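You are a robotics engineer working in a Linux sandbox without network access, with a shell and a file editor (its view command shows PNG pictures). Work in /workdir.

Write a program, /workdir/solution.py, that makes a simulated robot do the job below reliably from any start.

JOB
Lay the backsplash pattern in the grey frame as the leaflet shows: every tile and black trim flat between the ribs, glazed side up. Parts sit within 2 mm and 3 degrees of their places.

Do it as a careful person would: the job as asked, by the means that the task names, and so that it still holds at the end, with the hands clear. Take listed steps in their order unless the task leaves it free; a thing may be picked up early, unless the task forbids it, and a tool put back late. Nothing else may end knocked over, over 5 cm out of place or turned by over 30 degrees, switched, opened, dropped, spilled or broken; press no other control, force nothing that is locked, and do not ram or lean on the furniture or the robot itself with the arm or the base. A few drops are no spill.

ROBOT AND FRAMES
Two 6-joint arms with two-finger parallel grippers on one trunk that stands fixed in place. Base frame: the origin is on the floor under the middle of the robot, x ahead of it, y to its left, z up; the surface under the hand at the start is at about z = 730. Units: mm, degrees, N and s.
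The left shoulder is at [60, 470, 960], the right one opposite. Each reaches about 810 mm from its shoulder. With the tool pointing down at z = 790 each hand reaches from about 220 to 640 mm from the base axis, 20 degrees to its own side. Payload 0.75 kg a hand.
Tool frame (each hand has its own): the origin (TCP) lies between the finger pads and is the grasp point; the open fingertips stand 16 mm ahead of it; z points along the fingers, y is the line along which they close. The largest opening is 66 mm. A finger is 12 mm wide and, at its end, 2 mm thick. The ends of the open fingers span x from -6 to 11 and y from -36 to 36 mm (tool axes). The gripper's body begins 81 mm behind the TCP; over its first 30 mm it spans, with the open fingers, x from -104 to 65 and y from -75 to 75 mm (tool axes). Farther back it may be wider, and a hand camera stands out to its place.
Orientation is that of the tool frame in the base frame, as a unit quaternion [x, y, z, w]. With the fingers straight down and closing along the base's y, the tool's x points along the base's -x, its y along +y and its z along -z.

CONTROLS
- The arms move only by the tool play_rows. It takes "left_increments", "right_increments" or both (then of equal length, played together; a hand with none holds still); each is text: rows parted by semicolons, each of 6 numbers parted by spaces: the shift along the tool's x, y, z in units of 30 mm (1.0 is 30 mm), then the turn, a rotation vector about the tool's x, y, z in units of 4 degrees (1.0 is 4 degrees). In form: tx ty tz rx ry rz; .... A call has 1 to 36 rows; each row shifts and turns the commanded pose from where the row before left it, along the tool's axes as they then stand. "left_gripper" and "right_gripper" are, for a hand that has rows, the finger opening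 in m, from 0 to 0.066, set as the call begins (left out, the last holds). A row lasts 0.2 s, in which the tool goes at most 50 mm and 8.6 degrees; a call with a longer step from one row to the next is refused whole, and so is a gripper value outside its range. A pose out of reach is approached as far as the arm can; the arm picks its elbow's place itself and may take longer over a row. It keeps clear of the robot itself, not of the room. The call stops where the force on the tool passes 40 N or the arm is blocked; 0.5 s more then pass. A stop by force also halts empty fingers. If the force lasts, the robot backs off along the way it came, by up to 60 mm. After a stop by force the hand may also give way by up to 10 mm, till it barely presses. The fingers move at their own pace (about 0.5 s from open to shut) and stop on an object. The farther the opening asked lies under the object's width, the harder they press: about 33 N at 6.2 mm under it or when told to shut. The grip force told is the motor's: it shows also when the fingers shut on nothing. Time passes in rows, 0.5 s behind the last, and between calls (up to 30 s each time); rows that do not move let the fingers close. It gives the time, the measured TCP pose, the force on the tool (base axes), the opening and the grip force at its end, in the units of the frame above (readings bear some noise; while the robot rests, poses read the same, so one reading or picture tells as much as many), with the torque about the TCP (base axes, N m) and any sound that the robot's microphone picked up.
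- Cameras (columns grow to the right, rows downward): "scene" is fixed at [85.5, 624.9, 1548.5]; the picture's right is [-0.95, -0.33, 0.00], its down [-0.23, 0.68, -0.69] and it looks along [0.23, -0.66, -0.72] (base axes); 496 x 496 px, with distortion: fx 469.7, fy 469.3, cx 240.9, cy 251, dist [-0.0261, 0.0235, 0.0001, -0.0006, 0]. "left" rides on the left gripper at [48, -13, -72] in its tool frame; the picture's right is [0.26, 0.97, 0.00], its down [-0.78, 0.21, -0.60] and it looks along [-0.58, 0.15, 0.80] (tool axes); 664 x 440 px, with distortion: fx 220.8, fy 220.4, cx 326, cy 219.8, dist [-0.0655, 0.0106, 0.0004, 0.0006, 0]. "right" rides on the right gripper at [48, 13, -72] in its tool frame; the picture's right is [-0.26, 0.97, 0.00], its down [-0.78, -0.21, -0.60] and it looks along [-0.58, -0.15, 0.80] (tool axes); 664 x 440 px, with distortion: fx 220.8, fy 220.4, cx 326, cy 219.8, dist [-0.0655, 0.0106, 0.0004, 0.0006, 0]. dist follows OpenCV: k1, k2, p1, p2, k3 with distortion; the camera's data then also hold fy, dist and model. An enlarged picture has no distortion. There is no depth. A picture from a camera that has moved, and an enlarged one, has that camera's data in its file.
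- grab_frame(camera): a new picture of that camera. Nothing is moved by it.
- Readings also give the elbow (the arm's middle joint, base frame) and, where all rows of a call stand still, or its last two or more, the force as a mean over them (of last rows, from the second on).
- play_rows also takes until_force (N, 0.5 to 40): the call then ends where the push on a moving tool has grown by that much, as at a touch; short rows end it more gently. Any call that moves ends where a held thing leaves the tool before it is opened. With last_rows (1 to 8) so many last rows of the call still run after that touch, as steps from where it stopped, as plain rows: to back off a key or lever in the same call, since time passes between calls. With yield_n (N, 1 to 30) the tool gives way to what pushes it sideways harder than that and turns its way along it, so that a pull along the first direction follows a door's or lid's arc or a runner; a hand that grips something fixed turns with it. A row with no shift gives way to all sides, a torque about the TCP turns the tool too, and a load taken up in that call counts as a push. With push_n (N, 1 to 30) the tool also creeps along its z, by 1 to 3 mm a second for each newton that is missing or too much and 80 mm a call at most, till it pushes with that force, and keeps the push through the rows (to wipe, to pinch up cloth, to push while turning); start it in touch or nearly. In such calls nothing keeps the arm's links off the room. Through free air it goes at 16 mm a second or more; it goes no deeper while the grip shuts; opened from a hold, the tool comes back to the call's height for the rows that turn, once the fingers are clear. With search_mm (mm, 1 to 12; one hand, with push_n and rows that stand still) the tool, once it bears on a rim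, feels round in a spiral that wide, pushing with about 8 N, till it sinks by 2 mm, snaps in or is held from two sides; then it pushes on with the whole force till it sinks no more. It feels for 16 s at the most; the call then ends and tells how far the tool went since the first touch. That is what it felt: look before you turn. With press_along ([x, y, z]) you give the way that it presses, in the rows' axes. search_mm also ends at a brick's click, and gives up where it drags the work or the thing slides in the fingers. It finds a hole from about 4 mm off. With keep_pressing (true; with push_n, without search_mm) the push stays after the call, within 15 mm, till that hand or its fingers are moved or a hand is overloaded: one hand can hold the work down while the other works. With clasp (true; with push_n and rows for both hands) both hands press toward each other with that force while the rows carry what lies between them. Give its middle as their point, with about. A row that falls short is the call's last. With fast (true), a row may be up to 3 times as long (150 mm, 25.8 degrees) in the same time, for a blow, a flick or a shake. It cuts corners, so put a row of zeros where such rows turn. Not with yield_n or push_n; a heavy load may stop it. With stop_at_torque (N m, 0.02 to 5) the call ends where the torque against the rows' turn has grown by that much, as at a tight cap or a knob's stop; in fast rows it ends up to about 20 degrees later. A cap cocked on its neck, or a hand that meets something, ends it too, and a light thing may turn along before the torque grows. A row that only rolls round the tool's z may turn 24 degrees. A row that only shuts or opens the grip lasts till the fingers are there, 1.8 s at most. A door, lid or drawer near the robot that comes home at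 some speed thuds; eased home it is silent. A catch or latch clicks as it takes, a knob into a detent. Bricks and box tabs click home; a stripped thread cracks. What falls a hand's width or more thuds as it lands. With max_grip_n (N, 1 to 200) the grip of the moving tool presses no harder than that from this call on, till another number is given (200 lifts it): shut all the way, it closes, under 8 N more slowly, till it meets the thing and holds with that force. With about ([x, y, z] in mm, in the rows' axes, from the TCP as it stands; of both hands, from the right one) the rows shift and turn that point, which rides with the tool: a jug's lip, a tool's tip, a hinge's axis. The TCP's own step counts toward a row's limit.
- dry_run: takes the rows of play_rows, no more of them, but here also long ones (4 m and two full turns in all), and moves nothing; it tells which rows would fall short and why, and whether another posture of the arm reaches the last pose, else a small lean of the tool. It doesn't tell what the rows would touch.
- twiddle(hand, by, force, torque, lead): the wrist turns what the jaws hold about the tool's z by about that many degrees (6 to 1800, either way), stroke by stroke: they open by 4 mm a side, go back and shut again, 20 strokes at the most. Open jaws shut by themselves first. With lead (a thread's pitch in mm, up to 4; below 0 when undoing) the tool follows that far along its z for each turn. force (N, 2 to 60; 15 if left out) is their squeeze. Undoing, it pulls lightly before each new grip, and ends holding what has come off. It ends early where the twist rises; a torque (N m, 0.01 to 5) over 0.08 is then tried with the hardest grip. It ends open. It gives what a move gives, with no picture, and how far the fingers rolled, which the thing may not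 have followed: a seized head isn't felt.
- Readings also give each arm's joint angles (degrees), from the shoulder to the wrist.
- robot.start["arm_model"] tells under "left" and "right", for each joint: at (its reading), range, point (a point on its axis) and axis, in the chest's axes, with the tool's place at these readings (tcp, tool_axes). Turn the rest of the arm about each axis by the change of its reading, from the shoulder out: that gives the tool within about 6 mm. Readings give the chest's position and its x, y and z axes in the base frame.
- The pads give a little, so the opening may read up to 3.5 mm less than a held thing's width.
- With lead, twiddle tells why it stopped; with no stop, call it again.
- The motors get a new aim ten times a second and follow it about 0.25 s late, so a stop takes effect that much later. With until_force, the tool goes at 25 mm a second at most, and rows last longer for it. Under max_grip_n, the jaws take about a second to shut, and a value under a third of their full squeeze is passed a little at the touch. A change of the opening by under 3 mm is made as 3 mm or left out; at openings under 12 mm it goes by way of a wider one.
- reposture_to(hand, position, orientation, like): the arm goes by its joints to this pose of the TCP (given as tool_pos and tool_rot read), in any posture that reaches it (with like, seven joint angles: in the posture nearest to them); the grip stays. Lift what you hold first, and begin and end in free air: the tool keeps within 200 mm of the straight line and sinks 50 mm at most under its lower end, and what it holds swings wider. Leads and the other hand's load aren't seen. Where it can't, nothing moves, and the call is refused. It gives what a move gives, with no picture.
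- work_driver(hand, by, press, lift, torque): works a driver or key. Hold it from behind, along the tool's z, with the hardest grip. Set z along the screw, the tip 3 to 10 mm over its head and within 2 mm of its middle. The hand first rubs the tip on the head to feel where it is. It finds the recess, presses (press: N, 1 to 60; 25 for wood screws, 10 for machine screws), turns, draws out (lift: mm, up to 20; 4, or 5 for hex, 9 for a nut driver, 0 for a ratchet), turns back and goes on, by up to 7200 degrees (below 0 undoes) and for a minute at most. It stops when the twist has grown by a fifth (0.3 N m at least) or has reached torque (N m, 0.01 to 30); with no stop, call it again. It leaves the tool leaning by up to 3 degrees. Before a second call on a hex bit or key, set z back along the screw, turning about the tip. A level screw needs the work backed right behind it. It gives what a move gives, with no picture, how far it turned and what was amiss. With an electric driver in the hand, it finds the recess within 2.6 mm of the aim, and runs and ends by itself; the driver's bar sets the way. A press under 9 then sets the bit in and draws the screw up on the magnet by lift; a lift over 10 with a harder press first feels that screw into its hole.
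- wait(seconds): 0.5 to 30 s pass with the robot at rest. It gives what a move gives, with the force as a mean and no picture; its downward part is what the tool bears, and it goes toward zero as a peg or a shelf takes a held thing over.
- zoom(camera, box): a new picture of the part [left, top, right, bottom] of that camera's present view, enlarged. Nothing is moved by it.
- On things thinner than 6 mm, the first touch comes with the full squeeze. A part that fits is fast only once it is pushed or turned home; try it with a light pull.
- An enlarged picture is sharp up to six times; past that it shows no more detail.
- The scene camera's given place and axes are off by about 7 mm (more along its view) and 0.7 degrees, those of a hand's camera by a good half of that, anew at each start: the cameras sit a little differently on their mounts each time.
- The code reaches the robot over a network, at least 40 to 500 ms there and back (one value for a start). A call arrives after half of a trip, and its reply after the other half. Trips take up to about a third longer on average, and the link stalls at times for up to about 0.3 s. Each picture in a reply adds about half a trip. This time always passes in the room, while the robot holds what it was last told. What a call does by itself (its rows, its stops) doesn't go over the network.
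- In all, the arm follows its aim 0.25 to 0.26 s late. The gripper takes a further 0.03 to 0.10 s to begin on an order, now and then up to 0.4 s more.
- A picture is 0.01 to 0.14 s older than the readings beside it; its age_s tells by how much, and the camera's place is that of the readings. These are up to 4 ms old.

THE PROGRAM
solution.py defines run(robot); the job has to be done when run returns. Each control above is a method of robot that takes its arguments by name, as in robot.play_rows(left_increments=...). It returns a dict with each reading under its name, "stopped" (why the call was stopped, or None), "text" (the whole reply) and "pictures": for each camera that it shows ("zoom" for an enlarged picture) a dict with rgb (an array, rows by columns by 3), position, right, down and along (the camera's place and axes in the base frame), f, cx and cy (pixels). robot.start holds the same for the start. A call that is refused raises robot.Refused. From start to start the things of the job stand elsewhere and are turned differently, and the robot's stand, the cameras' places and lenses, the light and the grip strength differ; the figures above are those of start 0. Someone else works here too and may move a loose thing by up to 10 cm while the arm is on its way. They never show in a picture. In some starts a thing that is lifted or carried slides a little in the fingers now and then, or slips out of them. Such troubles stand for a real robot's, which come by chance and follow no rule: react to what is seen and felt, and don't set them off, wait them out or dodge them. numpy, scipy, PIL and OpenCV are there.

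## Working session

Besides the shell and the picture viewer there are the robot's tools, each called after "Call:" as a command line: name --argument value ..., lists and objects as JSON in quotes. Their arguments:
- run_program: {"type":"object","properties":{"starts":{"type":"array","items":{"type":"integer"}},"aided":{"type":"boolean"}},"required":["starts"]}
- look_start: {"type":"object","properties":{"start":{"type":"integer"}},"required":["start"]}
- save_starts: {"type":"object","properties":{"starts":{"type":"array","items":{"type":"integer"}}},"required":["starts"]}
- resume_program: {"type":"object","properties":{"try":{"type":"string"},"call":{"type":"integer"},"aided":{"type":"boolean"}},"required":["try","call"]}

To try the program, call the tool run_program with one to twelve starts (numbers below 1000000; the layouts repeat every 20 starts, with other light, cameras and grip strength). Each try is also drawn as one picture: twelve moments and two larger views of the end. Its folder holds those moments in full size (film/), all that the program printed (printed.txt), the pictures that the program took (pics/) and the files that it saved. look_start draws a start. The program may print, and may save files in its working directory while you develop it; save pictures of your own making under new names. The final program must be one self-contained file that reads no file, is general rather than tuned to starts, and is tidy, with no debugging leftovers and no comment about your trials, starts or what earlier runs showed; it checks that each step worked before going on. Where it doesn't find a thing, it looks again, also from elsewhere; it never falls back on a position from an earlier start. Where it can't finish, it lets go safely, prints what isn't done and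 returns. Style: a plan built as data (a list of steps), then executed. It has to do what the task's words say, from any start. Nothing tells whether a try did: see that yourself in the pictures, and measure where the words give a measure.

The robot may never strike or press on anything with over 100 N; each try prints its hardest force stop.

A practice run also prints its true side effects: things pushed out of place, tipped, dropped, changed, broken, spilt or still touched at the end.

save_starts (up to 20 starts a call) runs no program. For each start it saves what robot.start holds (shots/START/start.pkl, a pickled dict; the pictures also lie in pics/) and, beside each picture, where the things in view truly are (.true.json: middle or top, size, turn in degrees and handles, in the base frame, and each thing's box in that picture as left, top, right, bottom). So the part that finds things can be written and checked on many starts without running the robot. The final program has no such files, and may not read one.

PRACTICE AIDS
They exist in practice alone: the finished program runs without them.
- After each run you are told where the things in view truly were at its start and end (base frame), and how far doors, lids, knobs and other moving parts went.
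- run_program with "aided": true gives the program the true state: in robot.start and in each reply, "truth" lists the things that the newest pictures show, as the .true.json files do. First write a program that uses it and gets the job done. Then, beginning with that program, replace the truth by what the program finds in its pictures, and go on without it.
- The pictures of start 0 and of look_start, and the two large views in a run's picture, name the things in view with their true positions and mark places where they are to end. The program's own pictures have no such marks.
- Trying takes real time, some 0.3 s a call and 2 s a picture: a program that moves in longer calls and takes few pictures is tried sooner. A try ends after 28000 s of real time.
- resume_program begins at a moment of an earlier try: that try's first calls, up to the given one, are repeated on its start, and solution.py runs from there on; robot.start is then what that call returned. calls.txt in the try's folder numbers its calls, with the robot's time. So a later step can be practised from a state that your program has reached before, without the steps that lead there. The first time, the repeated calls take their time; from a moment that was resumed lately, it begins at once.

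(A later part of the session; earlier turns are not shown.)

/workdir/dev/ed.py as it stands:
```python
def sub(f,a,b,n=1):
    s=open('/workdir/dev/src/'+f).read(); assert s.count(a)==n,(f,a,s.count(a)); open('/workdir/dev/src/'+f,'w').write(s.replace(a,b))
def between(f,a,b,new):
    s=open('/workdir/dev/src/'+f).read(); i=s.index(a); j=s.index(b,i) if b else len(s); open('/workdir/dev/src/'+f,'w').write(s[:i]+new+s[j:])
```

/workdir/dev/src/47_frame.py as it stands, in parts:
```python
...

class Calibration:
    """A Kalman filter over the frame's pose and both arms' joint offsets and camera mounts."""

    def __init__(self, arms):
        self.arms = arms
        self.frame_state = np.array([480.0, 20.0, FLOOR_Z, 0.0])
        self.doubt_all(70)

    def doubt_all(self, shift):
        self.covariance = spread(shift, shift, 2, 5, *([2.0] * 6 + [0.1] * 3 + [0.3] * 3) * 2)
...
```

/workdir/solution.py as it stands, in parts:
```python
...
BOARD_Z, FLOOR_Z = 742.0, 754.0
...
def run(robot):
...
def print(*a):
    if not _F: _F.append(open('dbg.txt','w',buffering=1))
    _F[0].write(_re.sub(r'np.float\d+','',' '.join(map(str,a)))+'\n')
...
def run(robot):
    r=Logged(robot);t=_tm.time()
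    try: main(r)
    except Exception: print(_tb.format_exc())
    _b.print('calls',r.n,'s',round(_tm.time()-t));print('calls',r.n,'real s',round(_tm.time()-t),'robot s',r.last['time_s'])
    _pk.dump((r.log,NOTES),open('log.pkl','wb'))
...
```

```bash
cd /workdir/dev && sed -n 1660,2050p final_preview.py
```

```text
        a close look, strays in any position."""
        for fallen, shape, colour in itertools.product(range(1 + stray), SIZES, GLAZES):
            blank = Part(colour, shape, None, fallen, stray)
            wanted = blank.kind in self.missing and (blank.is_trim or not fallen)
            for part in guesses(view, blank, self.frame, self.board, self.parts) if wanted else ():
                if part.kind not in self.missing:
                    break
                doubt = bed(part, self.frame, self.parts)
                fit = locate(view, part, doubt, self.parts, view.from_base)
                on_bare_board = part.pose[2, 3] < BOARD_Z + part.size[2] + 3 and tilt(part.pose) < 3
                if fit and (stray or on_bare_board) and is_new(view, part, fit, self.frame, self.parts):
                    with suppress(Failure):
                        if stray:
                            self.inspect(part, doubt)
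                        self.parts.append(part)

    def survey(self, lost=None):
        """Looks over the board until every part is accounted for, first of all where this one was lost."""
        spots = [apply(self.frame, (*spot, 0)) for spot in LIKELY_SPOTS + BOARD_SPOTS]
        looks = []
        if lost:
            near = np.array([*lost.pose[:2, 3], FLOOR_Z])
            spots.sort(key=lambda spot: norm(spot - near))
            looks = [(near, distance, lost.view_yaws, None, slant) for distance, slant in ((240, 0), (300, 20))]
        for number, look in enumerate(looks + [(spot, 330, yaws) for yaws in ((0,), (90, -90)) for spot in spots]):
            view = self.missing and self.look_at(*look)
            if view:
                self.discover(view, stray=bool(lost or self.laid) or number >= len(LIKELY_SPOTS))

    def look_for(self, *parts):
        """Forgets where these parts were, and finds the frame and all that is missing anew."""
        self.parts = [part for part in self.parts if part not in parts]
        self.find_frame()
        self.survey(*parts[-1:])


# ---------------------------------------------------------------- handling

class Hand:
    """An arm at work on one step toward filling a place."""

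    def __init__(self, cell, step, place, failures):
        self.cell, self.step, self.part, self.place, self.failures = cell, step, step.part, place, failures
        self.arm = cell.use(step.arm.side)
        self.frame, self.origin, self.in_tool = cell.frame, None, None

    def work(self):
        part = self.part
        if not part.stray and (part.is_trim or self.step.action == "shove"):
            self.cell.inspect(part, spread(10, 8, 1, 0.1, 0.1, 3), self.arm.side, slants=(0,))
        part.pose = part.pose @ motion(rz=self.step.turn)
        part.fallen *= -1 if self.step.turn == 180 else 1
        getattr(self, self.step.action)()

    @property
    def holds(self):
        return abs(self.arm.opening - (self.part.size[1] - 1)) < 2.5 + abs(self.step.grip.roll) / 8

    def tool_for(self, pose):
        return pose @ inv(self.in_tool)

    def grasp(self, height=0.0):
        return self.part.pose @ motion(z=height) @ self.step.grip.tool

    def follow(self):
        if self.in_tool is not None:
            self.part.pose = self.arm.pose @ self.in_tool

    def move(self, *waypoints, **options):
        stopped = self.arm.move(*waypoints, **options)
        self.follow()
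        if stopped:
            raise Failure(f"the {self.arm.side} arm stopped: {stopped}")

    def carry(self, goal):
        """Carries the part just above all that lies on the board, and short of the leaflet."""
        tops = [apply(other.pose, other.corners())[:, 2].max() for other in self.cell.others(self.part)]
        load = np.vstack([apply(self.in_tool, self.part.corners()), HAND_UNDERSIDE])
        farthest = max(self.cell.board[0, 3], self.cell.frame[0, 3]) + BOARD_AHEAD
        try:
            self.cell.travel(self.arm, goal, height=max(tops) + CARRY_CLEARANCE, load=load, farthest=farthest)
        finally:
            self.follow()

    def fit(self, view, pose, doubt):
        """The pose in the camera of the part, which lies in the hand's shadow."""
        if self.part.colour == "white":
            view = view.brightened(apply(pose, self.part.grid(-8)))
        return fit_part(view, self.part, pose, doubt, self.cell.others(self.part))

    def approach(self):
        """Comes down toward the part, measuring it on the way. A trim is too narrow to show how far away it is, so
        the frame beside it is measured too."""
        cell, part = self.cell, self.part
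        cell.travel(self.arm, self.grasp(PICK_HOVER), opening=max(self.step.grip.opening, part.size[1] + 8))
        for height, shift in ((PICK_HOVER, 8), (12, 3)):
            if height < PICK_HOVER:
                self.move(self.grasp(height))
            view = cell.look(self.arm)
            if part.is_trim or part.stray:
                cell.see_frame(view)
            tip = 0.7 + part.stray
            doubt = spread(3, shift, 0.6, 0.1, 0.15, 2) if part.is_trim else spread(shift, shift, 3, tip, tip, 3)
            fit = self.fit(view, view.from_base @ part.pose, doubt)
            if fit.support > 0.55 and fit.agreeing >= 20:
                part.pose = inv(view.from_base) @ fit.pose
            elif height == PICK_HOVER or fit.visible > 40:
                raise Failure("the part is no longer where it was seen")

    def come_down(self):
        self.part.stray = True
        self.arm.settle(self.grasp(), (2.5, 1.2, 2.0))
        if not self.arm.is_at(self.grasp(), (5.0, 2.5, 4.0)):
            self.failures[self.arm.side, self.step.grip] += 1
            raise Failure("the fingers did not come down beside the part")

    def take_hold(self):
        """Notes how the part sits between the shut fingers, whose pads line it up."""
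        held = inv(self.arm.pose) @ self.part.pose
        self.in_tool = motion(held[0, 3], 0, held[2, 3], ry=np.degrees(np.arctan2(-held[0, 2], -held[2, 2]))) @ DOWN

    def pick(self):
        arm = self.arm
        self.approach()
        self.come_down()
        arm.grip(0)
        if not self.holds:
            self.failures[arm.side, self.step.grip] += 1
            raise Failure("the fingers did not get hold of the part")
        self.take_hold()
        self.origin = arm.pose
        self.move(raised(arm.pose, 25))
        self.see_held(self.cell.look(arm), spread(2, 0.7, 1.2, 1, 1.2, 1))

    def see_held(self, view, doubt):
        """Corrects how the part sits between the fingers. A tile has slid farther than the doubt allows only if that
        fits the picture clearly better."""
        pose = view.from_tool @ self.in_tool
        fit = self.fit(view, pose, spread(1, 0.7, 0.3, 0.7, 0.7, 0.7) if self.part.is_trim else doubt)
        if fit.support < 0.88 and not self.part.is_trim:
            slid = self.fit(view, pose, spread(2, 0.7, 4, 1, 4, 1))
            fit = slid if slid.agreeing > fit.agreeing + 0.12 * slid.visible else fit
        if fit.support > 0.5:
            self.in_tool = inv(view.from_tool) @ fit.pose
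        self.follow()

    def look(self, at_part=True):
        """Measures the frame, and the held part in the same picture; false if the frame does not show in it."""
        if not self.holds:
            raise Failure("the part has left the fingers")
        view = self.cell.look(self.arm)
        if at_part:
            self.see_held(view, spread(0.5, 0.4, 0.5, 0.4, 0.8, 0.4))
        frame = self.cell.see_frame(view)
        self.frame = self.cell.frame if frame is None else frame
        self.follow()
        return frame is not None

    def release(self):
        self.arm.grip(self.part.size[1] + (10 if self.part.is_trim else 8))
        self.in_tool = None
        self.arm.move(raised(self.arm.pose, 35), step=12, learn=0)

    def let_go(self):
        """After a failure: puts back what is still held, and comes clear."""
        if self.in_tool is not None and self.holds:
            with suppress(Failure):
                self.carry(raised(self.origin, LAY_HOVER))
                self.move(self.origin, step=6, learn=0)
        if self.in_tool is None:
            self.arm.move(raised(self.arm.pose, 3), learn=0)
        self.release()

    def set_down(self, pose):
        """Lowers the held part until it stands at this pose, and lets go."""
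        self.carry(raised(self.tool_for(pose), LAY_HOVER))
        self.look()
        self.arm.settle(raised(self.tool_for(pose), 6), (3.0, 2.0, 1.5), tries=2)
        self.move(raised(self.tool_for(pose), -1.5), learn=0, step=3)
        self.release()
        self.part.pose = pose

    def put_down(self):
        self.pick()
        self.set_down(self.step.target)

    def clear_away(self):
        rest, hemmed_in = self.step.target
        self.pick()
        self.set_down(rest)
        self.cell.look_for(hemmed_in)

    def stand_up(self):
        """Holds a fallen trim out to the other hand, which takes it by its sides and puts it down upright."""
        cell, part, giver, (meeting, step) = self.cell, self.part, self.arm, self.step.target
        taker = step.arm
        self.pick()
        self.carry(shifted(giver.pose, MEETING + (40, 130 * SIDES[giver.side], -25) - giver.pose[:3, 3]))
        self.carry(self.tool_for(meeting))
        self.look()
        upright = part.pose @ by_glaze(part.fallen) @ motion(rz=step.turn)
        cell.travel(taker, upright @ step.grip.tool @ motion(z=-45), opening=40)
        cell.see_frame(cell.look(taker))
        taker.move(upright @ step.grip.tool, step=8)
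        taker.grip(0)
        if abs(taker.opening - step.part.size[1]) > 3:
            taker.back_off()
            cell.use(giver.side)
            raise Failure("the other hand did not get hold of the trim")
        self.arm, self.step, part.pose, part.fallen = taker, step, upright, 0
        self.take_hold()
        self.origin = self.tool_for(step.target)
        giver.back_off()
        cell.use(taker.side)
        self.look()
        self.set_down(step.target)

    def shove(self):
        """Pushes the part along with the fingertips, and looks where it has got to."""
        cell, arm, part, distance = self.cell, self.arm, self.part, self.step.target
        ahead = part.pose[:3, 0] * np.sign(distance)
        self.failures["shove"] += 1
        cell.travel(arm, self.grasp(PICK_HOVER), opening=self.step.grip.opening)
        cell.see_frame(cell.look(arm))
        self.come_down()
        end = shifted(self.grasp(), ahead * (abs(distance) + RUN_UP))
        self.move(shifted(end, -ahead * min(abs(distance), 12)), step=5, learn=0)
        self.move(end, step=2, learn=0)
        self.move(shifted(arm.pose, -4 * ahead), shifted(arm.pose, (0, 0, 35) - 8 * ahead), step=8, learn=0)
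        part.pose = shifted(part.pose, ahead * abs(distance)) @ motion(rz=-self.step.turn)
        seat = part.nearest_turn(cell.frame @ self.place.pose)
        if norm((part.pose - seat)[:3, 3]) < 12:
            part.pose = seat
            cell.check_seat(part, self.place, side=arm.side, along=abs(distance) / 6)
        else:
            cell.inspect(part, spread(10, 10, 3, 0.1 if part.is_trim else 4, 2, 8), arm.side)

    def tool_at(self, gap):
        return self.tool_for(self.frame @ self.step.target.pose(self.part, gap))

    def gap(self):
        """How far the part is from home in its corner of the ribs: along, across and above."""
        entry = self.step.target
        corner = entry.corner(self.part)
        edge = np.array([corner, corner * (-1, 1, 1)])
        gaps = (apply(inv(self.frame @ entry.seat) @ self.part.pose, edge) - edge) * (*-entry.toward, 1)
        if self.part.is_trim:
            return gaps.mean(0) - (0, 0, self.part.size[0] / 2 * np.radians(entry.pitch))
        return np.array([gaps[0, 0], gaps[:, 1].max(), gaps[:, 2].min()])

    def land(self):
        """Lowers the part beside its corner of the ribs."""
        slack = self.step.target.slack
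        self.arm.settle(self.tool_at((*slack, 9)), (1.5, 2.0, 0.8), tries=3)
        self.follow()
        self.move(self.tool_at((*slack, 0.5)), step=4, learn=0)
        self.look(at_part=not self.part.is_trim)

    def insert_tile(self):
        """Lands a tile and slides it home in small steps, barely touching. True once a picture shows it there."""
        self.land()
        home, urge = np.array([0.5, 0.5, 2.2]), np.zeros(3)
        for _ in range(10):
            gap = self.gap()
            if gap[:2].min() < -3:
                return False
            if np.all(gap < home):
                self.look()
                if np.all(self.gap() < home + 0.3) and self.gap()[:2].min() > -3:
                    return True
                continue
            apart = gap > home
            aim = np.where(apart, np.maximum(gap - 3, -0.7) - urge, np.clip(gap, -1.3, 0) - 0.2)
            aim[2] = min(0.8 - urge[2], max(gap[2], -1) + 0.5)
            if gap[2] > 4 and urge[2] < 2:
                aim[:2] = np.clip(gap[:2], 1.2, self.step.target.slack)
            self.move(self.tool_at(aim), step=3, learn=0)
            stuck = apart & (self.gap() > gap - 0.4)
            urge = np.where(stuck, np.minimum(urge + 0.8, 3.2), urge * apart / 2)
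            home += 0.15 * stuck
        return False

    def insert_trim(self):
        """Lands a trim and draws it across, against the inner rib. True if it has sunk in there."""
        along = self.step.target.slack[0]
        self.move(self.tool_at((*self.step.target.slack, LAY_HOVER + 14)))
        self.land()
        for across, height in ((-3, -1), (-4.5, -2), (-6, -2)):
            self.move(self.tool_at((along, 2, height)), self.tool_at((along, across, height)), step=1.5, learn=0)
            home = -2.5 < self.gap()[1] < 2.2 and self.gap()[2] < 2.2
            if home:
                break
        self.arm.relax()
        return home

    def lookout(self):
        """The tool's pose above the place. A trim is held farther in, where it stands out against the tiles."""
        along, across = self.step.target.slack
        if not self.part.is_trim:
            return self.tool_at((along, across, LAY_HOVER))
        poses = [self.tool_at((along, inward, LAY_HOVER + 18)) for inward in (-40, -25, 0)]
        usable = (pose for pose in poses if self.arm.reaches(pose, 1) and clear_of_trunk(self.arm, pose, 14))
        return next(usable, poses[-1])

    def lay(self):
        """Puts the part into its place, lets go and looks how it lies."""
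        cell, part, entry = self.cell, self.part, self.step.target
        self.pick()
        for attempt in range(2):
            if part.is_trim or not attempt:
                self.carry(self.lookout())
                if not self.look():
                    raise Failure("the frame is no longer where it was seen")
            if self.insert_trim() if part.is_trim else self.insert_tile():
                break
        self.release()
        self.failures[self.arm.side, entry.direction] += 1
        self.failures["shove"] = 0
        if part.is_trim:
            part.pose = cell.frame @ replace(entry, roll=0).pose(part, (entry.slack[0], 0, 0))
            cell.check_seat(part, self.place, side=self.arm.side, along=4)
        else:
            part.pose = cell.frame @ entry.seat
            cell.check_seat(part, self.place, cell.look(self.arm), self.arm.side)


# ---------------------------------------------------------------- the plan

def fill(cell, place):
    """Brings a part to this place, and starts afresh from whatever goes wrong on the way."""
    failures, trouble = Counter(), "it does not lie flat"
    while not cell.is_filled(place):
        failures["rounds"] += 1
        if failures["rounds"] > 16:
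            raise Failure(trouble)
        step = Planner(list(cell.arms.values()), cell.frame, cell.board, cell.parts, failures).next_step(place)
        if step is None:
            failures["plan"] += 1
            if failures["plan"] > 2:
                raise Failure(f"no part for the {place.name} is within reach")
            cell.look_for(*(part for part in cell.parts if part.kind == place.kind and not part.place))
            continue
        hand = Hand(cell, step, place, failures)
        try:
            hand.work()
        except (Failure, cell.robot.Refused) as failure:
            trouble = str(failure)
            print(f"{place.name}: {trouble}")
            hand.let_go()
            cell.look_for(step.part)


def fill_outward(cell, places):
    """Fills a row from the robot's midline outward, so that the places hardest to reach have no neighbours yet."""
    for place in sorted(places, key=lambda place: abs((cell.frame @ place.pose)[1, 3])):
        fill(cell, place)


def check_pattern(cell):
    """Looks at every laid part once more, and lays again any that is out of its place."""
    for place in PLACES:
        part = next(part for part in cell.parts if part.place == place)
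        try:
            if cell.check_seat(part, place, None if part.is_trim else cell.look_at(part.pose[:3, 3], 140)):
                continue
        except Failure:
            cell.look_for(part)
        fill(cell, place)


PLAN = [("find the frame", Cell.calibrate, ()),
        ("find the parts", Cell.survey, ()),
        ("lay the far row of tiles", fill_outward, (LEAFLET[0],)),
        *((f"lay the {place.name}", fill, (place,)) for place in itertools.chain(*LEAFLET[1:])),
        ("check the pattern", check_pattern, ())]


def run(robot):
    cell = Cell(robot)
    for number, (name, action, arguments) in enumerate(PLAN):
        try:
            action(cell, *arguments)
        except (Failure, robot.Refused) as failure:
            print(f"Could not {name}: {failure}. Not done: {', '.join(step[0] for step in PLAN[number:])}.")
            break
    for arm in cell.arms.values():
        arm.travel(parking(arm.side))
```

```bash
cd /workdir/dev && cp -r src src_old10 && python3 - <<'E'
from ed import *
import subprocess
print(subprocess.run("grep -n '480.0' src/*.py; grep -n 'DEV' src/*.py | wc -l",shell=True,capture_output=True,text=True).stdout)
sub('47_frame.py','''class Calibration:
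''','''# The search for the frame begins in the middle of the space that both arms reach.
WORKSPACE = (480.0, 20.0, FLOOR_Z)


class Calibration:
''')
sub('47_frame.py','np.array([480.0, 20.0, FLOOR_Z, 0.0])','np.array([*WORKSPACE, 0.0])')
E
python3 fin.py && python3 -c "
import importlib.util,sys
s=importlib.util.spec_from_file_location('s','/workdir/solution.py');m=importlib.util.module_from_spec(s);sys.modules['s']=m;s.loader.exec_module(m);print([p[0] for p in m.PLAN])"; grep -n "open(\|import os\|pickle\|truth" /workdir/solution.py; cp /workdir/solution.py /workdir/dev/final_v1.py
```

```text
src/47_frame.py:69:        self.frame_state = np.array([480.0, 20.0, FLOOR_Z, 0.0])
21

2051 lines; long: []
['find the frame', 'find the parts', 'lay the far row of tiles', 'lay the green long tile at row 2, column 3', 'lay the white long tile at row 2, column 1', 'lay the yellow square tile at row 3, column 2', 'lay the green long tile at row 3, column 1', 'lay the white long tile at row 4, column 2', 'lay the white long tile at row 2, column 4', 'lay the green long tile at row 3, column 4', 'lay the yellow square tile at row 3, column 5', 'lay the green long tile at row 2, column 6', 'lay the white long tile at row 4, column 5', 'lay the far trim', 'lay the left trim', 'lay the right trim', 'lay the near trim', 'check the pattern']
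```

Call:
run_program --starts '[1000,1001,1002,1003,1004,1005,1006,1007,1008,1009,1010,1011]'

```text
start 1000: the program ran to its end; ended at 1135 s after 750 calls; force stops 0; side effects: none; picture: runs/040_start1000/film.png
truly, at the start (base frame, mm): setting frame middle [405.0, -60.0, 750.0], turned -90.0 degrees; long tile middle [355.0, 179.0, 748.0], turned 3.0 degrees; long tile middle [355.0, 345.0, 748.0], turned -2.0 degrees; long tile middle [473.0, 262.0, 748.0], turned 0.0 degrees; long tile middle [237.0, 179.0, 748.0], turned 2.0 degrees; square tile middle [396.0, -371.0, 748.0], turned -119.0 degrees; long tile middle [355.0, 262.0, 748.0], turned 3.0 degrees; long tile middle [473.0, 179.0, 748.0], turned -2.0 degrees; long tile middle [237.0, 262.0, 748.0], turned 0.0 degrees; long tile middle [473.0, 345.0, 748.0], turned 2.0 degrees; square tile middle [315.0, -465.0, 748.0], turned -93.0 degrees; square tile middle [235.0, -385.0, 748.0], turned -87.0 degrees; square tile middle [395.0, -465.0, 748.0], turned -92.0 degrees; square tile middle [485.0, -373.0, 748.0], turned 118.0 degrees; square tile middle [235.0, -465.0, 748.0], turned -88.0 degrees; square tile middle [475.0, -465.0, 748.0], turned -93.0 degrees
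truly, at the end (base frame, mm): setting frame middle [405.0, -60.0, 750.0], turned -90.0 degrees; long tile middle [333.0, -12.0, 760.0], turned -90.0 degrees; long tile middle [358.0, -84.0, 760.0], turned 180.0 degrees; long tile middle [358.0, 60.0, 760.0], turned 0.0 degrees; long tile middle [334.0, -155.0, 760.0], turned 90.0 degrees; square tile middle [382.0, -132.0, 760.0], turned 0.0 degrees; long tile middle [429.0, -108.0, 760.0], turned -90.0 degrees; long tile middle [405.0, -35.0, 760.0], turned 0.0 degrees; long tile middle [406.0, -180.0, 760.0], turned 180.0 degrees; long tile middle [429.0, 36.0, 760.0], turned -90.0 degrees; square tile middle [381.0, 12.0, 760.0], turned 0.0 degrees; square tile middle [477.0, -179.0, 760.0], turned 0.0 degrees; square tile middle [477.0, -132.0, 760.0], turned 0.0 degrees; square tile middle [477.0, -36.0, 760.0], turned 90.0 degrees; square tile middle [477.0, -83.0, 760.0], turned 0.0 degrees; square tile middle [478.0, 12.0, 760.0], turned 0.0 degrees

start 1001: the program ran to its end; ended at 1454 s after 840 calls; force stops 0; side effects: none; picture: runs/040_start1001/film.png
truly, at the start (base frame, mm): setting frame middle [505.0, -10.0, 750.0], turned -90.0 degrees; long tile middle [455.0, 229.0, 748.0], turned 3.0 degrees; long tile middle [436.0, 404.0, 748.0], turned -75.0 degrees; long tile middle [573.0, 312.0, 748.0], turned 0.0 degrees; long tile middle [337.0, 229.0, 748.0], turned 2.0 degrees; square tile middle [495.0, -335.0, 748.0], turned -93.0 degrees; long tile middle [455.0, 312.0, 748.0], turned 3.0 degrees; long tile middle [573.0, 229.0, 748.0], turned -2.0 degrees; long tile middle [337.0, 312.0, 748.0], turned 0.0 degrees; long tile middle [573.0, 395.0, 748.0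], turned 2.0 degrees; square tile middle [415.0, -415.0, 748.0], turned -93.0 degrees; square tile middle [335.0, -335.0, 748.0], turned -87.0 degrees; square tile middle [495.0, -415.0, 748.0], turned -92.0 degrees; square tile middle [575.0, -335.0, 748.0], turned -90.0 degrees; square tile middle [323.0, -420.0, 748.0], turned -116.0 degrees; square tile middle [575.0, -415.0, 748.0], turned -93.0 degrees
truly, at the end (base frame, mm): setting frame middle [505.0, -10.0, 750.0], turned -90.0 degrees; long tile middle [433.0, 38.0, 760.0], turned -90.0 degrees; long tile middle [457.0, -34.0, 760.0], turned -180.0 degrees; long tile middle [457.0, 110.0, 760.0], turned 0.0 degrees; long tile middle [433.0, -106.0, 760.0], turned -90.0 degrees; square tile middle [481.0, 62.0, 760.0], turned 0.0 degrees; long tile middle [529.0, -58.0, 760.0], turned -90.0 degrees; long tile middle [505.0, 14.0, 760.0], turned 0.0 degrees; long tile middle [505.0, -130.0, 760.0], turned 180.0 degrees; long tile middle [529.0, 86.0, 760.0], turned -90.0 degrees; square tile middle [481.0, -82.0, 760.0], turned -90.0 degrees; square tile middle [577.0, 110.0, 760.0], turned -1.0 degrees; square tile middle [577.0, 62.0, 760.0], turned -1.0 degrees; square tile middle [577.0, 14.0, 760.0], turned -90.0 degrees; square tile middle [577.0, -130.0, 760.0], turned -90.0 degrees; square tile middle [577.0, -82.0, 760.0], turned -90.0 degrees
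white square tile at row 1, column 2: the fingers did not come down beside the part
white long tile at row 2, column 1: the left arm stopped on its way: stopped in row 5 (left hand): the held thing left the tool; the commanded pose is now the measured one
green long tile at row 3, column 4: the fingers did not come down beside the part
green long tile at row 2, column 6: the left arm stopped on its way: stopped in row 1 (left hand): the held thing left the tool; the commanded pose is now the measured one

start 1002: the program ran to its end; ended at 1400 s after 752 calls; force stops 0; side effects: none; picture: runs/040_start1002/film.png
truly, at the start (base frame, mm): setting frame middle [455.0, 90.0, 750.0], turned -90.0 degrees; long tile middle [405.0, 329.0, 748.0], turned 3.0 degrees; long tile middle [405.0, 495.0, 748.0], turned -2.0 degrees; long tile middle [523.0, 412.0, 748.0], turned 0.0 degrees; long tile middle [287.0, 329.0, 748.0], turned 2.0 degrees; square tile middle [445.0, -235.0, 748.0], turned -93.0 degrees; long tile middle [405.0, 412.0, 748.0], turned 3.0 degrees; long tile middle [523.0, 329.0, 748.0], turned -2.0 degrees; long tile middle [287.0, 412.0, 748.0], turned 0.0 degrees; long tile middle [537.0, 497.0, 748.0], turned -7.0 degrees; square tile middle [365.0, -315.0, 748.0], turned -93.0 degrees; square tile middle [268.0, -226.0, 748.0], turned 174.0 degrees; square tile middle [445.0, -315.0, 748.0], turned -92.0 degrees; square tile middle [525.0, -235.0, 748.0], turned -90.0 degrees; square tile middle [285.0, -315.0, 748.0], turned -88.0 degrees; square tile middle [525.0, -315.0, 748.0], turned -93.0 degrees
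truly, at the end (base frame, mm): setting frame middle [483.0, 77.0, 750.0], turned -90.0 degrees; long tile middle [410.0, 124.0, 760.0], turned -90.0 degrees; long tile middle [435.0, 52.0, 760.0], turned 0.0 degrees; long tile middle [434.0, 197.0, 760.0], turned 1.0 degrees; long tile middle [411.0, -19.0, 760.0], turned -90.0 degrees; square tile middle [459.0, 149.0, 760.0], turned 0.0 degrees; long tile middle [506.0, 173.0, 760.0], turned -90.0 degrees; long tile middle [482.0, 102.0, 760.0], turned 0.0 degrees; long tile middle [483.0, -43.0, 760.0], turned 180.0 degrees; long tile middle [507.0, 29.0, 760.0], turned -90.0 degrees; square tile middle [459.0, 5.0, 760.0], turned -90.0 degrees; square tile middle [556.0, -43.0, 760.0], turned 91.0 degrees; square tile middle [554.0, 150.0, 760.0], turned -90.0 degrees; square tile middle [555.0, 54.0, 760.0], turned 0.0 degrees; square tile middle [554.0, 197.0, 760.0], turned -90.0 degrees; square tile middle [555.0, 6.0, 760.0], turned -90.0 degrees

start 1003: the program ran to its end; ended at 1337 s after 849 calls; force stops 0; side effects: none; picture: runs/040_start1003/film.png
truly, at the start (base frame, mm): setting frame middle [405.0, 40.0, 750.0], turned -90.0 degrees; long tile middle [355.0, 279.0, 748.0], turned 3.0 degrees; long tile middle [355.0, 445.0, 748.0], turned -2.0 degrees; long tile middle [473.0, 362.0, 748.0], turned 0.0 degrees; long tile middle [237.0, 279.0, 748.0], turned 2.0 degrees; square tile middle [407.0, -271.0, 748.0], turned -122.0 degrees; long tile middle [355.0, 362.0, 748.0], turned 3.0 degrees; long tile middle [473.0, 279.0, 748.0], turned -2.0 degrees; long tile middle [237.0, 362.0, 748.0], turned 0.0 degrees; long tile middle [473.0, 445.0, 748.0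], turned 2.0 degrees; square tile middle [315.0, -365.0, 748.0], turned -93.0 degrees; square tile middle [235.0, -285.0, 748.0], turned -87.0 degrees; square tile middle [395.0, -365.0, 748.0], turned -92.0 degrees; square tile middle [475.0, -285.0, 748.0], turned -90.0 degrees; square tile middle [235.0, -365.0, 748.0], turned -88.0 degrees; square tile middle [475.0, -365.0, 748.0], turned -93.0 degrees
truly, at the end (base frame, mm): setting frame middle [405.0, 40.0, 750.0], turned -90.0 degrees; long tile middle [333.0, -56.0, 760.0], turned -90.0 degrees; long tile middle [357.0, 16.0, 760.0], turned 0.0 degrees; long tile middle [357.0, 160.0, 760.0], turned 0.0 degrees; long tile middle [429.0, 136.0, 760.0], turned -90.0 degrees; square tile middle [381.0, 112.0, 760.0], turned -90.0 degrees; long tile middle [429.0, -8.0, 760.0], turned -90.0 degrees; long tile middle [405.0, 64.0, 760.0], turned 0.0 degrees; long tile middle [405.0, -80.0, 760.0], turned 180.0 degrees; long tile middle [333.0, 88.0, 760.0], turned -90.0 degrees; square tile middle [381.0, -32.0, 760.0], turned 0.0 degrees; square tile middle [477.0, 16.0, 760.0], turned 0.0 degrees; square tile middle [477.0, -80.0, 760.0], turned 0.0 degrees; square tile middle [477.0, -32.0, 760.0], turned -91.0 degrees; long trim middle [510.0, 40.0, 764.0], turned -90.0 degrees; short trim middle [405.0, -113.0, 764.0], turned 0.0 degrees
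blue square tile at row 1, column 3: the part is no longer where it was seen

start 1004: the program ran to its end; ended at 1236 s after 829 calls; force stops 0; side effects: none; picture: runs/040_start1004/film.png
truly, at the start (base frame, mm): setting frame middle [555.0, 90.0, 750.0], turned -90.0 degrees; long tile middle [505.0, 329.0, 748.0], turned 3.0 degrees; long tile middle [505.0, 495.0, 748.0], turned -2.0 degrees; long tile middle [635.0, 408.0, 748.0], turned -167.0 degrees; long tile middle [387.0, 329.0, 748.0], turned 2.0 degrees; square tile middle [551.0, -255.0, 748.0], turned -5.0 degrees; long tile middle [505.0, 412.0, 748.0], turned 3.0 degrees; long tile middle [623.0, 329.0, 748.0], turned -2.0 degrees; long tile middle [387.0, 412.0, 748.0], turned 0.0 degrees; long tile middle [623.0, 495.0, 748.0], turned 2.0 degrees; square tile middle [465.0, -315.0, 748.0], turned -93.0 degrees; square tile middle [393.0, -247.0, 748.0], turned 46.0 degrees; square tile middle [539.0, -323.0, 748.0], turned -6.0 degrees; square tile middle [625.0, -235.0, 748.0], turned -90.0 degrees; square tile middle [385.0, -315.0, 748.0], turned -88.0 degrees; square tile middle [625.0, -315.0, 748.0], turned -93.0 degrees
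truly, at the end (base frame, mm): setting frame middle [555.0, 90.0, 750.0], turned -90.0 degrees; long tile middle [579.0, 185.0, 760.0], turned -90.0 degrees; long tile middle [555.0, -30.0, 760.0], turned 180.0 degrees; long tile middle [508.0, 66.0, 760.0], turned -180.0 degrees; long tile middle [484.0, -6.0, 760.0], turned -90.0 degrees; square tile middle [531.0, 18.0, 760.0], turned 90.0 degrees; long tile middle [483.0, 137.0, 760.0], turned -90.0 degrees; long tile middle [555.0, 114.0, 760.0], turned 0.0 degrees; long tile middle [507.0, 210.0, 760.0], turned 0.0 degrees; long tile middle [579.0, 42.0, 760.0], turned -90.0 degrees; square tile middle [531.0, 162.0, 760.0], turned -1.0 degrees; square tile middle [627.0, 66.0, 760.0], turned 90.0 degrees; square tile middle [627.0, 18.0, 760.0], turned 90.0 degrees; square tile middle [627.0, -30.0, 760.0], turned -90.0 degrees; square tile middle [627.0, 114.0, 760.0], turned 0.0 degrees; square tile middle [627.0, 162.0, 760.0], turned 0.0 degrees
blue square tile at row 1, column 3: the part is no longer where it was seen

start 1005: the program ran to its end; ended at 1456 s after 783 calls; force stops 0; side effects: none; picture: runs/040_start1005/film.png
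truly, at the start (base frame, mm): setting frame middle [455.0, 40.0, 750.0], turned -90.0 degrees; long tile middle [405.0, 279.0, 748.0], turned 3.0 degrees; long tile middle [405.0, 445.0, 748.0], turned -2.0 degrees; long tile middle [523.0, 362.0, 748.0], turned 0.0 degrees; long tile middle [306.0, 274.0, 748.0], turned 88.0 degrees; square tile middle [445.0, -285.0, 748.0], turned -93.0 degrees; long tile middle [405.0, 362.0, 748.0], turned 3.0 degrees; long tile middle [523.0, 279.0, 748.0], turned -2.0 degrees; long tile middle [285.0, 376.0, 748.0], turned 177.0 degrees; long tile middle [523.0, 445.0, 748.0], turned 2.0 degrees; square tile middle [365.0, -365.0, 748.0], turned -93.0 degrees; square tile middle [289.0, -275.0, 748.0], turned 176.0 degrees; square tile middle [445.0, -365.0, 748.0], turned -92.0 degrees; square tile middle [540.0, -277.0, 748.0], turned -132.0 degrees; square tile middle [285.0, -365.0, 748.0], turned -88.0 degrees; square tile middle [525.0, -365.0, 748.0], turned -93.0 degrees
truly, at the end (base frame, mm): setting frame middle [455.0, 40.0, 750.0], turned -90.0 degrees; long tile middle [383.0, 88.0, 760.0], turned -90.0 degrees; long tile middle [407.0, 16.0, 760.0], turned 0.0 degrees; long tile middle [407.0, 160.0, 760.0], turned 0.0 degrees; long tile middle [383.0, -56.0, 760.0], turned 91.0 degrees; square tile middle [431.0, 112.0, 760.0], turned 0.0 degrees; long tile middle [479.0, -8.0, 760.0], turned -90.0 degrees; long tile middle [455.0, 64.0, 760.0], turned 0.0 degrees; long tile middle [454.0, -80.0, 760.0], turned 0.0 degrees; long tile middle [479.0, 136.0, 760.0], turned -90.0 degrees; square tile middle [431.0, -32.0, 760.0], turned -1.0 degrees; square tile middle [527.0, 159.0, 760.0], turned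 180.0 degrees; square tile middle [527.0, 112.0, 760.0], turned -90.0 degrees; square tile middle [527.0, 16.0, 760.0], turned -90.0 degrees; square tile middle [526.0, -80.0, 760.0], turned -90.0 degrees; square tile middle [526.0, -32.0, 760.0], turned -90.0 degrees
white long tile at row 4, column 5: the left arm stopped on its way: stopped in row 8 (left hand): the held thing left the tool; the commanded pose is now the measured one
white long tile at row 4, column 5: the right arm stopped on its way: stopped in row 1 (right hand): the held thing left the tool; the commanded pose is now the measured one
white long tile at row 4, column 5: the right arm stopped on its way: stopped in row 9 (right hand): the held thing left the tool; the commanded pose is now the measured one

start 1006: the program ran to its end; ended at 1108 s after 669 calls; force stops 0; side effects: none; picture: runs/040_start1006/film.png
truly, at the start (base frame, mm): setting frame middle [405.0, -60.0, 750.0], turned -90.0 degrees; long tile middle [355.0, 179.0, 748.0], turned 3.0 degrees; long tile middle [355.0, 345.0, 748.0], turned -2.0 degrees; long tile middle [473.0, 262.0, 748.0], turned 0.0 degrees; long tile middle [237.0, 179.0, 748.0], turned 2.0 degrees; square tile middle [395.0, -385.0, 748.0], turned -93.0 degrees; long tile middle [355.0, 262.0, 748.0], turned 3.0 degrees; long tile middle [473.0, 179.0, 748.0], turned -2.0 degrees; long tile middle [237.0, 262.0, 748.0], turned 0.0 degrees; long tile middle [462.0, 356.0, 748.0], turned -87.0 degrees; square tile middle [315.0, -465.0, 748.0], turned -93.0 degrees; square tile middle [235.0, -385.0, 748.0], turned -87.0 degrees; square tile middle [382.0, -474.0, 748.0], turned 114.0 degrees; square tile middle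 [475.0, -385.0, 748.0], turned -90.0 degrees; square tile middle [235.0, -465.0, 748.0], turned -88.0 degrees; square tile middle [475.0, -465.0, 748.0], turned -93.0 degrees
truly, at the end (base frame, mm): setting frame middle [405.0, -60.0, 750.0], turned -90.0 degrees; long tile middle [429.0, 36.0, 760.0], turned -90.0 degrees; long tile middle [357.0, -84.0, 760.0], turned 180.0 degrees; long tile middle [357.0, 60.0, 760.0], turned 0.0 degrees; long tile middle [333.0, -156.0, 760.0], turned 90.0 degrees; square tile middle [381.0, 12.0, 760.0], turned 0.0 degrees; long tile middle [333.0, -12.0, 760.0], turned -90.0 degrees; long tile middle [405.0, -36.0, 760.0], turned 0.0 degrees; long tile middle [405.0, -180.0, 760.0], turned 0.0 degrees; long tile middle [429.0, -108.0, 760.0], turned -90.0 degrees; square tile middle [381.0, -132.0, 760.0], turned -90.0 degrees; square tile middle [477.0, -180.0, 760.0], turned 0.0 degrees; square tile middle [477.0, -132.0, 760.0], turned -180.0 degrees; square tile middle [477.0, -36.0, 760.0], turned -90.0 degrees; square tile middle [477.0, -84.0, 760.0], turned 0.0 degrees; square tile middle [477.0, 12.0, 760.0], turned 1.0 degrees

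start 1007: the program ran to its end; ended at 1501 s after 1005 calls; force stops 0; side effects: none; picture: runs/040_start1007/film.png
truly, at the start (base frame, mm): setting frame middle [555.0, 90.0, 750.0], turned -90.0 degrees; long tile middle [505.0, 329.0, 748.0], turned 3.0 degrees; long tile middle [505.0, 495.0, 748.0], turned -2.0 degrees; long tile middle [623.0, 412.0, 748.0], turned 0.0 degrees; long tile middle [387.0, 329.0, 748.0], turned 2.0 degrees; square tile middle [545.0, -235.0, 748.0], turned -93.0 degrees; long tile middle [505.0, 412.0, 748.0], turned 3.0 degrees; long tile middle [623.0, 329.0, 748.0], turned -2.0 degrees; long tile middle [387.0, 412.0, 748.0], turned 0.0 degrees; long tile middle [623.0, 495.0, 748.0], turned 2.0 degrees; square tile middle [465.0, -315.0, 748.0], turned -93.0 degrees; square tile middle [370.0, -230.0, 748.0], turned -27.0 degrees; square tile middle [545.0, -315.0, 748.0], turned -92.0 degrees; square tile middle [625.0, -235.0, 748.0], turned -90.0 degrees; square tile middle [385.0, -315.0, 748.0], turned -88.0 degrees; square tile middle [625.0, -315.0, 748.0], turned -93.0 degrees
truly, at the end (base frame, mm): setting frame middle [554.0, 90.0, 750.0], turned -90.0 degrees; long tile middle [579.0, 186.0, 760.0], turned -90.0 degrees; long tile middle [554.0, -30.0, 760.0], turned 180.0 degrees; long tile middle [507.0, 66.0, 760.0], turned 0.0 degrees; long tile middle [482.0, -5.0, 760.0], turned -90.0 degrees; square tile middle [531.0, 18.0, 760.0], turned 0.0 degrees; long tile middle [482.0, 138.0, 760.0], turned -90.0 degrees; long tile middle [555.0, 114.0, 760.0], turned 0.0 degrees; long tile middle [507.0, 210.0, 760.0], turned 0.0 degrees; long tile middle [578.0, 42.0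, 760.0], turned -90.0 degrees; square tile middle [531.0, 162.0, 760.0], turned 1.0 degrees; square tile middle [626.0, 66.0, 760.0], turned 0.0 degrees; square tile middle [627.0, 17.0, 760.0], turned 0.0 degrees; square tile middle [626.0, -30.0, 760.0], turned -90.0 degrees; square tile middle [626.0, 114.0, 760.0], turned 0.0 degrees; square tile middle [626.0, 162.0, 760.0], turned 0.0 degrees
left trim: the left arm stopped on its way: stopped in row 9 (left hand): the held thing left the tool; the commanded pose is now the measured one
right trim: the right arm stopped on its way: stopped in row 4 (right hand): the held thing left the tool; the commanded pose is now the measured one
right trim: the left arm stopped on its way: stopped in row 4 (left hand): the held thing left the tool; the commanded pose is now the measured one

start 1008: the program ran to its end; ended at 859 s after 564 calls; force stops 0; side effects: none; picture: runs/040_start1008/film.png
truly, at the start (base frame, mm): setting frame middle [405.0, 40.0, 750.0], turned -90.0 degrees; long tile middle [355.0, 279.0, 748.0], turned 3.0 degrees; long tile middle [339.0, 459.0, 748.0], turned -97.0 degrees; long tile middle [468.0, 381.0, 748.0], turned 1.0 degrees; long tile middle [237.0, 279.0, 748.0], turned 2.0 degrees; square tile middle [395.0, -285.0, 748.0], turned -93.0 degrees; long tile middle [355.0, 362.0, 748.0], turned 3.0 degrees; long tile middle [473.0, 279.0, 748.0], turned -2.0 degrees; long tile middle [237.0, 362.0, 748.0], turned 0.0 degrees; long tile middle [473.0, 445.0, 748.0], turned 2.0 degrees; square tile middle [315.0, -365.0, 748.0], turned -93.0 degrees; square tile middle [235.0, -285.0, 748.0], turned -87.0 degrees; square tile middle [395.0,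 -365.0, 748.0], turned -92.0 degrees; square tile middle [475.0, -285.0, 748.0], turned -90.0 degrees; square tile middle [235.0, -365.0, 748.0], turned -88.0 degrees; square tile middle [475.0, -365.0, 748.0], turned -93.0 degrees
truly, at the end (base frame, mm): setting frame middle [405.0, 40.0, 750.0], turned -90.0 degrees; long tile middle [429.0, -8.0, 760.0], turned -90.0 degrees; long tile middle [405.0, -80.0, 760.0], turned 0.0 degrees; long tile middle [357.0, 160.0, 760.0], turned 0.0 degrees; long tile middle [276.0, 14.0, 757.0], turned -90.0 degrees; square tile middle [381.0, 112.0, 760.0], turned -1.0 degrees; long tile middle [333.0, 88.0, 760.0], turned -90.0 degrees; long tile middle [405.0, 64.0, 760.0], turned 0.0 degrees; long tile middle [357.0, 16.0, 760.0], turned 0.0 degrees; long tile middle [429.0, 136.0, 760.0], turned -90.0 degrees; square tile middle [381.0, -32.0, 760.0], turned 0.0 degrees; square tile middle [477.0, 159.0, 760.0], turned 0.0 degrees; square tile middle [477.0, 112.0, 760.0], turned 0.0 degrees; square tile middle [477.0, 16.0, 760.0], turned 0.0 degrees; square tile middle [477.0, -80.0, 760.0], turned 0.0 degrees; square tile middle [477.0, -32.0, 760.0], turned 179.0 degrees
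white square tile at row 1, column 5: the right arm stopped on its way: stopped in row 13 (right hand): the held thing left the tool; the commanded pose is now the measured one
green long tile at row 3, column 1: the left arm stopped on its way: stopped in row 9 (left hand): the held thing left the tool; the commanded pose is now the measured one
white long tile at row 4, column 5: the left arm stopped on its way: stopped in row 17 (left hand): the held thing left the tool; the commanded pose is now the measured one
Could not lay the white long tile at row 4, column 5: no part for the white long tile at row 4, column 5 is within reach. Not done: lay the white long tile at row 4, column 5, lay the far trim, lay the left trim, lay the right trim, lay the near trim, check the pattern.

start 1009: the program ran to its end; ended at 1253 s after 814 calls; force stops 0; side effects: none; picture: runs/040_start1009/film.png
truly, at the start (base frame, mm): setting frame middle [505.0, 40.0, 750.0], turned -90.0 degrees; long tile middle [455.0, 279.0, 748.0], turned 3.0 degrees; long tile middle [455.0, 445.0, 748.0], turned -2.0 degrees; long tile middle [573.0, 362.0, 748.0], turned 0.0 degrees; long tile middle [337.0, 279.0, 748.0], turned 2.0 degrees; square tile middle [495.0, -285.0, 748.0], turned -93.0 degrees; long tile middle [455.0, 362.0, 748.0], turned 3.0 degrees; long tile middle [589.0, 280.0, 748.0], turned -167.0 degrees; long tile middle [337.0, 362.0, 748.0], turned 0.0 degrees; long tile middle [581.0, 442.0, 748.0], turned -33.0 degrees; square tile middle [415.0, -365.0, 748.0], turned -93.0 degrees; square tile middle [335.0, -285.0, 748.0], turned -87.0 degrees; square tile middle [495.0, -365.0, 748.0], turned -92.0 degrees; square tile middle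 [575.0, -285.0, 748.0], turned -90.0 degrees; square tile middle [335.0, -365.0, 748.0], turned -88.0 degrees; square tile middle [575.0, -365.0, 748.0], turned -93.0 degrees
truly, at the end (base frame, mm): setting frame middle [505.0, 40.0, 750.0], turned -90.0 degrees; long tile middle [529.0, 136.0, 760.0], turned -90.0 degrees; long tile middle [457.0, 159.0, 760.0], turned 0.0 degrees; long tile middle [505.0, 64.0, 760.0], turned 0.0 degrees; long tile middle [433.0, -56.0, 760.0], turned -90.0 degrees; square tile middle [481.0, 112.0, 760.0], turned -1.0 degrees; long tile middle [433.0, 88.0, 760.0], turned -90.0 degrees; long tile middle [458.0, 16.0, 760.0], turned 180.0 degrees; long tile middle [505.0, -80.0, 760.0], turned 180.0 degrees; long tile middle [529.0, -8.0, 760.0], turned -90.0 degrees; square tile middle [481.0, -32.0, 760.0], turned 0.0 degrees; square tile middle [577.0, 160.0, 760.0], turned -90.0 degrees; square tile middle [577.0, 112.0, 760.0], turned 0.0 degrees; square tile middle [577.0, 16.0, 760.0], turned -90.0 degrees; square tile middle [577.0, -80.0, 760.0], turned -90.0 degrees; square tile middle [577.0, -32.0, 760.0], turned -90.0 degrees
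white long tile at row 4, column 5: the part is no longer where it was seen

start 1010: the program ran to its end; ended at 1277 s after 771 calls; force stops 0; side effects: none; picture: runs/040_start1010/film.png
truly, at the start (base frame, mm): setting frame middle [412.0, 82.0, 750.0], turned -85.0 degrees; long tile middle [355.0, 329.0, 748.0], turned 3.0 degrees; long tile middle [355.0, 495.0, 748.0], turned -2.0 degrees; long tile middle [473.0, 412.0, 748.0], turned 0.0 degrees; long tile middle [237.0, 329.0, 748.0], turned 2.0 degrees; square tile middle [395.0, -235.0, 748.0], turned -93.0 degrees; long tile middle [355.0, 412.0, 748.0], turned 3.0 degrees; long tile middle [473.0, 329.0, 748.0], turned -2.0 degrees; long tile middle [237.0, 412.0, 748.0], turned 0.0 degrees; long tile middle [468.0, 514.0, 748.0], turned 125.0 degrees; square tile middle [315.0, -315.0, 748.0], turned -93.0 degrees; square tile middle [235.0, -235.0, 748.0], turned -87.0 degrees; square tile middle [395.0, -315.0, 748.0], turned -92.0 degrees; square tile middle [475.0, -235.0, 748.0], turned -90.0 degrees; square tile middle [231.0, -327.0, 748.0], turned 109.0 degrees; square tile middle [475.0, -315.0, 748.0], turned -93.0 degrees
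truly, at the end (base frame, mm): setting frame middle [412.0, 82.0, 750.0], turned -85.0 degrees; long tile middle [440.0, 36.0, 760.0], turned -85.0 degrees; long tile middle [367.0, 54.0, 760.0], turned 4.0 degrees; long tile middle [355.0, 197.0, 760.0], turned 5.0 degrees; long tile middle [428.0, 180.0, 760.0], turned -85.0 degrees; square tile middle [383.0, 151.0, 760.0], turned -85.0 degrees; long tile middle [336.0, 124.0, 760.0], turned -85.0 degrees; long tile middle [410.0, 106.0, 760.0], turned 5.0 degrees; long tile middle [422.0, -38.0, 760.0], turned -175.0 degrees; long tile middle [348.0, -19.0, 760.0], turned 95.0 degrees; square tile middle [394.0, 8.0, 760.0], turned -85.0 degrees; square tile middle [482.0, 112.0, 760.0], turned -85.0 degrees; square tile middle [478.0, 159.0, 760.0], turned -85.0 degrees; square tile middle [493.0, -32.0, 760.0], turned -85.0 degrees; square tile middle [474.0, 207.0, 760.0], turned 94.0 degrees; square tile middle [490.0, 16.0, 760.0], turned -86.0 degrees
blue square tile at row 1, column 3: the fingers did not come down beside the part

start 1011: the program ran to its end; ended at 1226 s after 829 calls; force stops 0; side effects: none; picture: runs/040_start1011/film.png
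truly, at the start (base frame, mm): setting frame middle [455.0, 90.0, 750.0], turned -90.0 degrees; long tile middle [405.0, 329.0, 748.0], turned 3.0 degrees; long tile middle [405.0, 495.0, 748.0], turned -2.0 degrees; long tile middle [523.0, 412.0, 748.0], turned 0.0 degrees; long tile middle [287.0, 329.0, 748.0], turned 2.0 degrees; square tile middle [457.0, -254.0, 748.0], turned -6.0 degrees; long tile middle [405.0, 412.0, 748.0], turned 3.0 degrees; long tile middle [523.0, 329.0, 748.0], turned -2.0 degrees; long tile middle [287.0, 412.0, 748.0], turned 0.0 degrees; long tile middle [536.0, 508.0, 748.0], turned 153.0 degrees; square tile middle [365.0, -315.0, 748.0], turned -93.0 degrees; square tile middle [285.0, -235.0, 748.0], turned -87.0 degrees; square tile middle [445.0, -315.0, 748.0], turned -92.0 degrees; square tile middle [535.0, -249.0, 748.0], turned -6.0 degrees; square tile middle [285.0, -315.0, 748.0], turned -88.0 degrees; square tile middle [525.0, -315.0, 748.0], turned -93.0 degrees
truly, at the end (base frame, mm): setting frame middle [455.0, 90.0, 750.0], turned -90.0 degrees; long tile middle [383.0, 138.0, 760.0], turned -90.0 degrees; long tile middle [408.0, 66.0, 760.0], turned 0.0 degrees; long tile middle [407.0, 210.0, 760.0], turned 0.0 degrees; long tile middle [479.0, 42.0, 760.0], turned -90.0 degrees; square tile middle [432.0, 162.0, 760.0], turned 90.0 degrees; long tile middle [480.0, 186.0, 760.0], turned -90.0 degrees; long tile middle [455.0, 114.0, 760.0], turned 1.0 degrees; long tile middle [455.0, -30.0, 760.0], turned 180.0 degrees; long tile middle [383.0, -6.0, 760.0], turned 90.0 degrees; square tile middle [432.0, 18.0, 760.0], turned -90.0 degrees; square tile middle [527.0, 114.0, 760.0], turned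 -90.0 degrees; square tile middle [527.0, 162.0, 760.0], turned -90.0 degrees; square tile middle [528.0, -30.0, 760.0], turned 1.0 degrees; square tile middle [527.0, 210.0, 760.0], turned -90.0 degrees; square tile middle [527.0, 18.0, 760.0], turned 0.0 degrees
blue square tile at row 1, column 3: the left arm stopped on its way: stopped in row 10 (left hand): the held thing left the tool; the commanded pose is now the measured one
green long tile at row 3, column 1: the left arm stopped on its way: stopped in row 1 (left hand): the held thing left the tool; the commanded pose is now the measured one
left trim: the left arm stopped on its way: stopped in row 7 (left hand): the held thing left the tool; the commanded pose is now the measured one
```

```bash
cd /workdir/runs; ls 040_start1008 040_start1008/film | head -40; ls 040_start1008/pics | tail -5; python3 -c "
from PIL import Image
import glob
for f in sorted(glob.glob('040_start1008/film/*')): print(f, Image.open(f).size)
print(Image.open('040_start1008/film.png').size)"
```

```text
040_start1008:
calls.txt
film
film.png
pics
printed.txt
solution.py

040_start1008/film:
00_0s.png
01_39s.png
02_87s.png
03_118s.png
04_155s.png
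05_214s.png
06_266s.png
07_365s.png
08_450s.png
09_556s.png
10_775s.png
11_859s.png
607_left.png
609_left.json
609_left.png
611_left.json
611_left.png
040_start1008/film/00_0s.png (640, 400)
040_start1008/film/01_39s.png (640, 400)
040_start1008/film/02_87s.png (640, 400)
040_start1008/film/03_118s.png (640, 400)
040_start1008/film/04_155s.png (640, 400)
040_start1008/film/05_214s.png (640, 400)
040_start1008/film/06_266s.png (640, 400)
040_start1008/film/07_365s.png (640, 400)
040_start1008/film/08_450s.png (640, 400)
040_start1008/film/09_556s.png (640, 400)
040_start1008/film/10_775s.png (640, 400)
040_start1008/film/11_859s.png (640, 400)
(1280, 1000)
```

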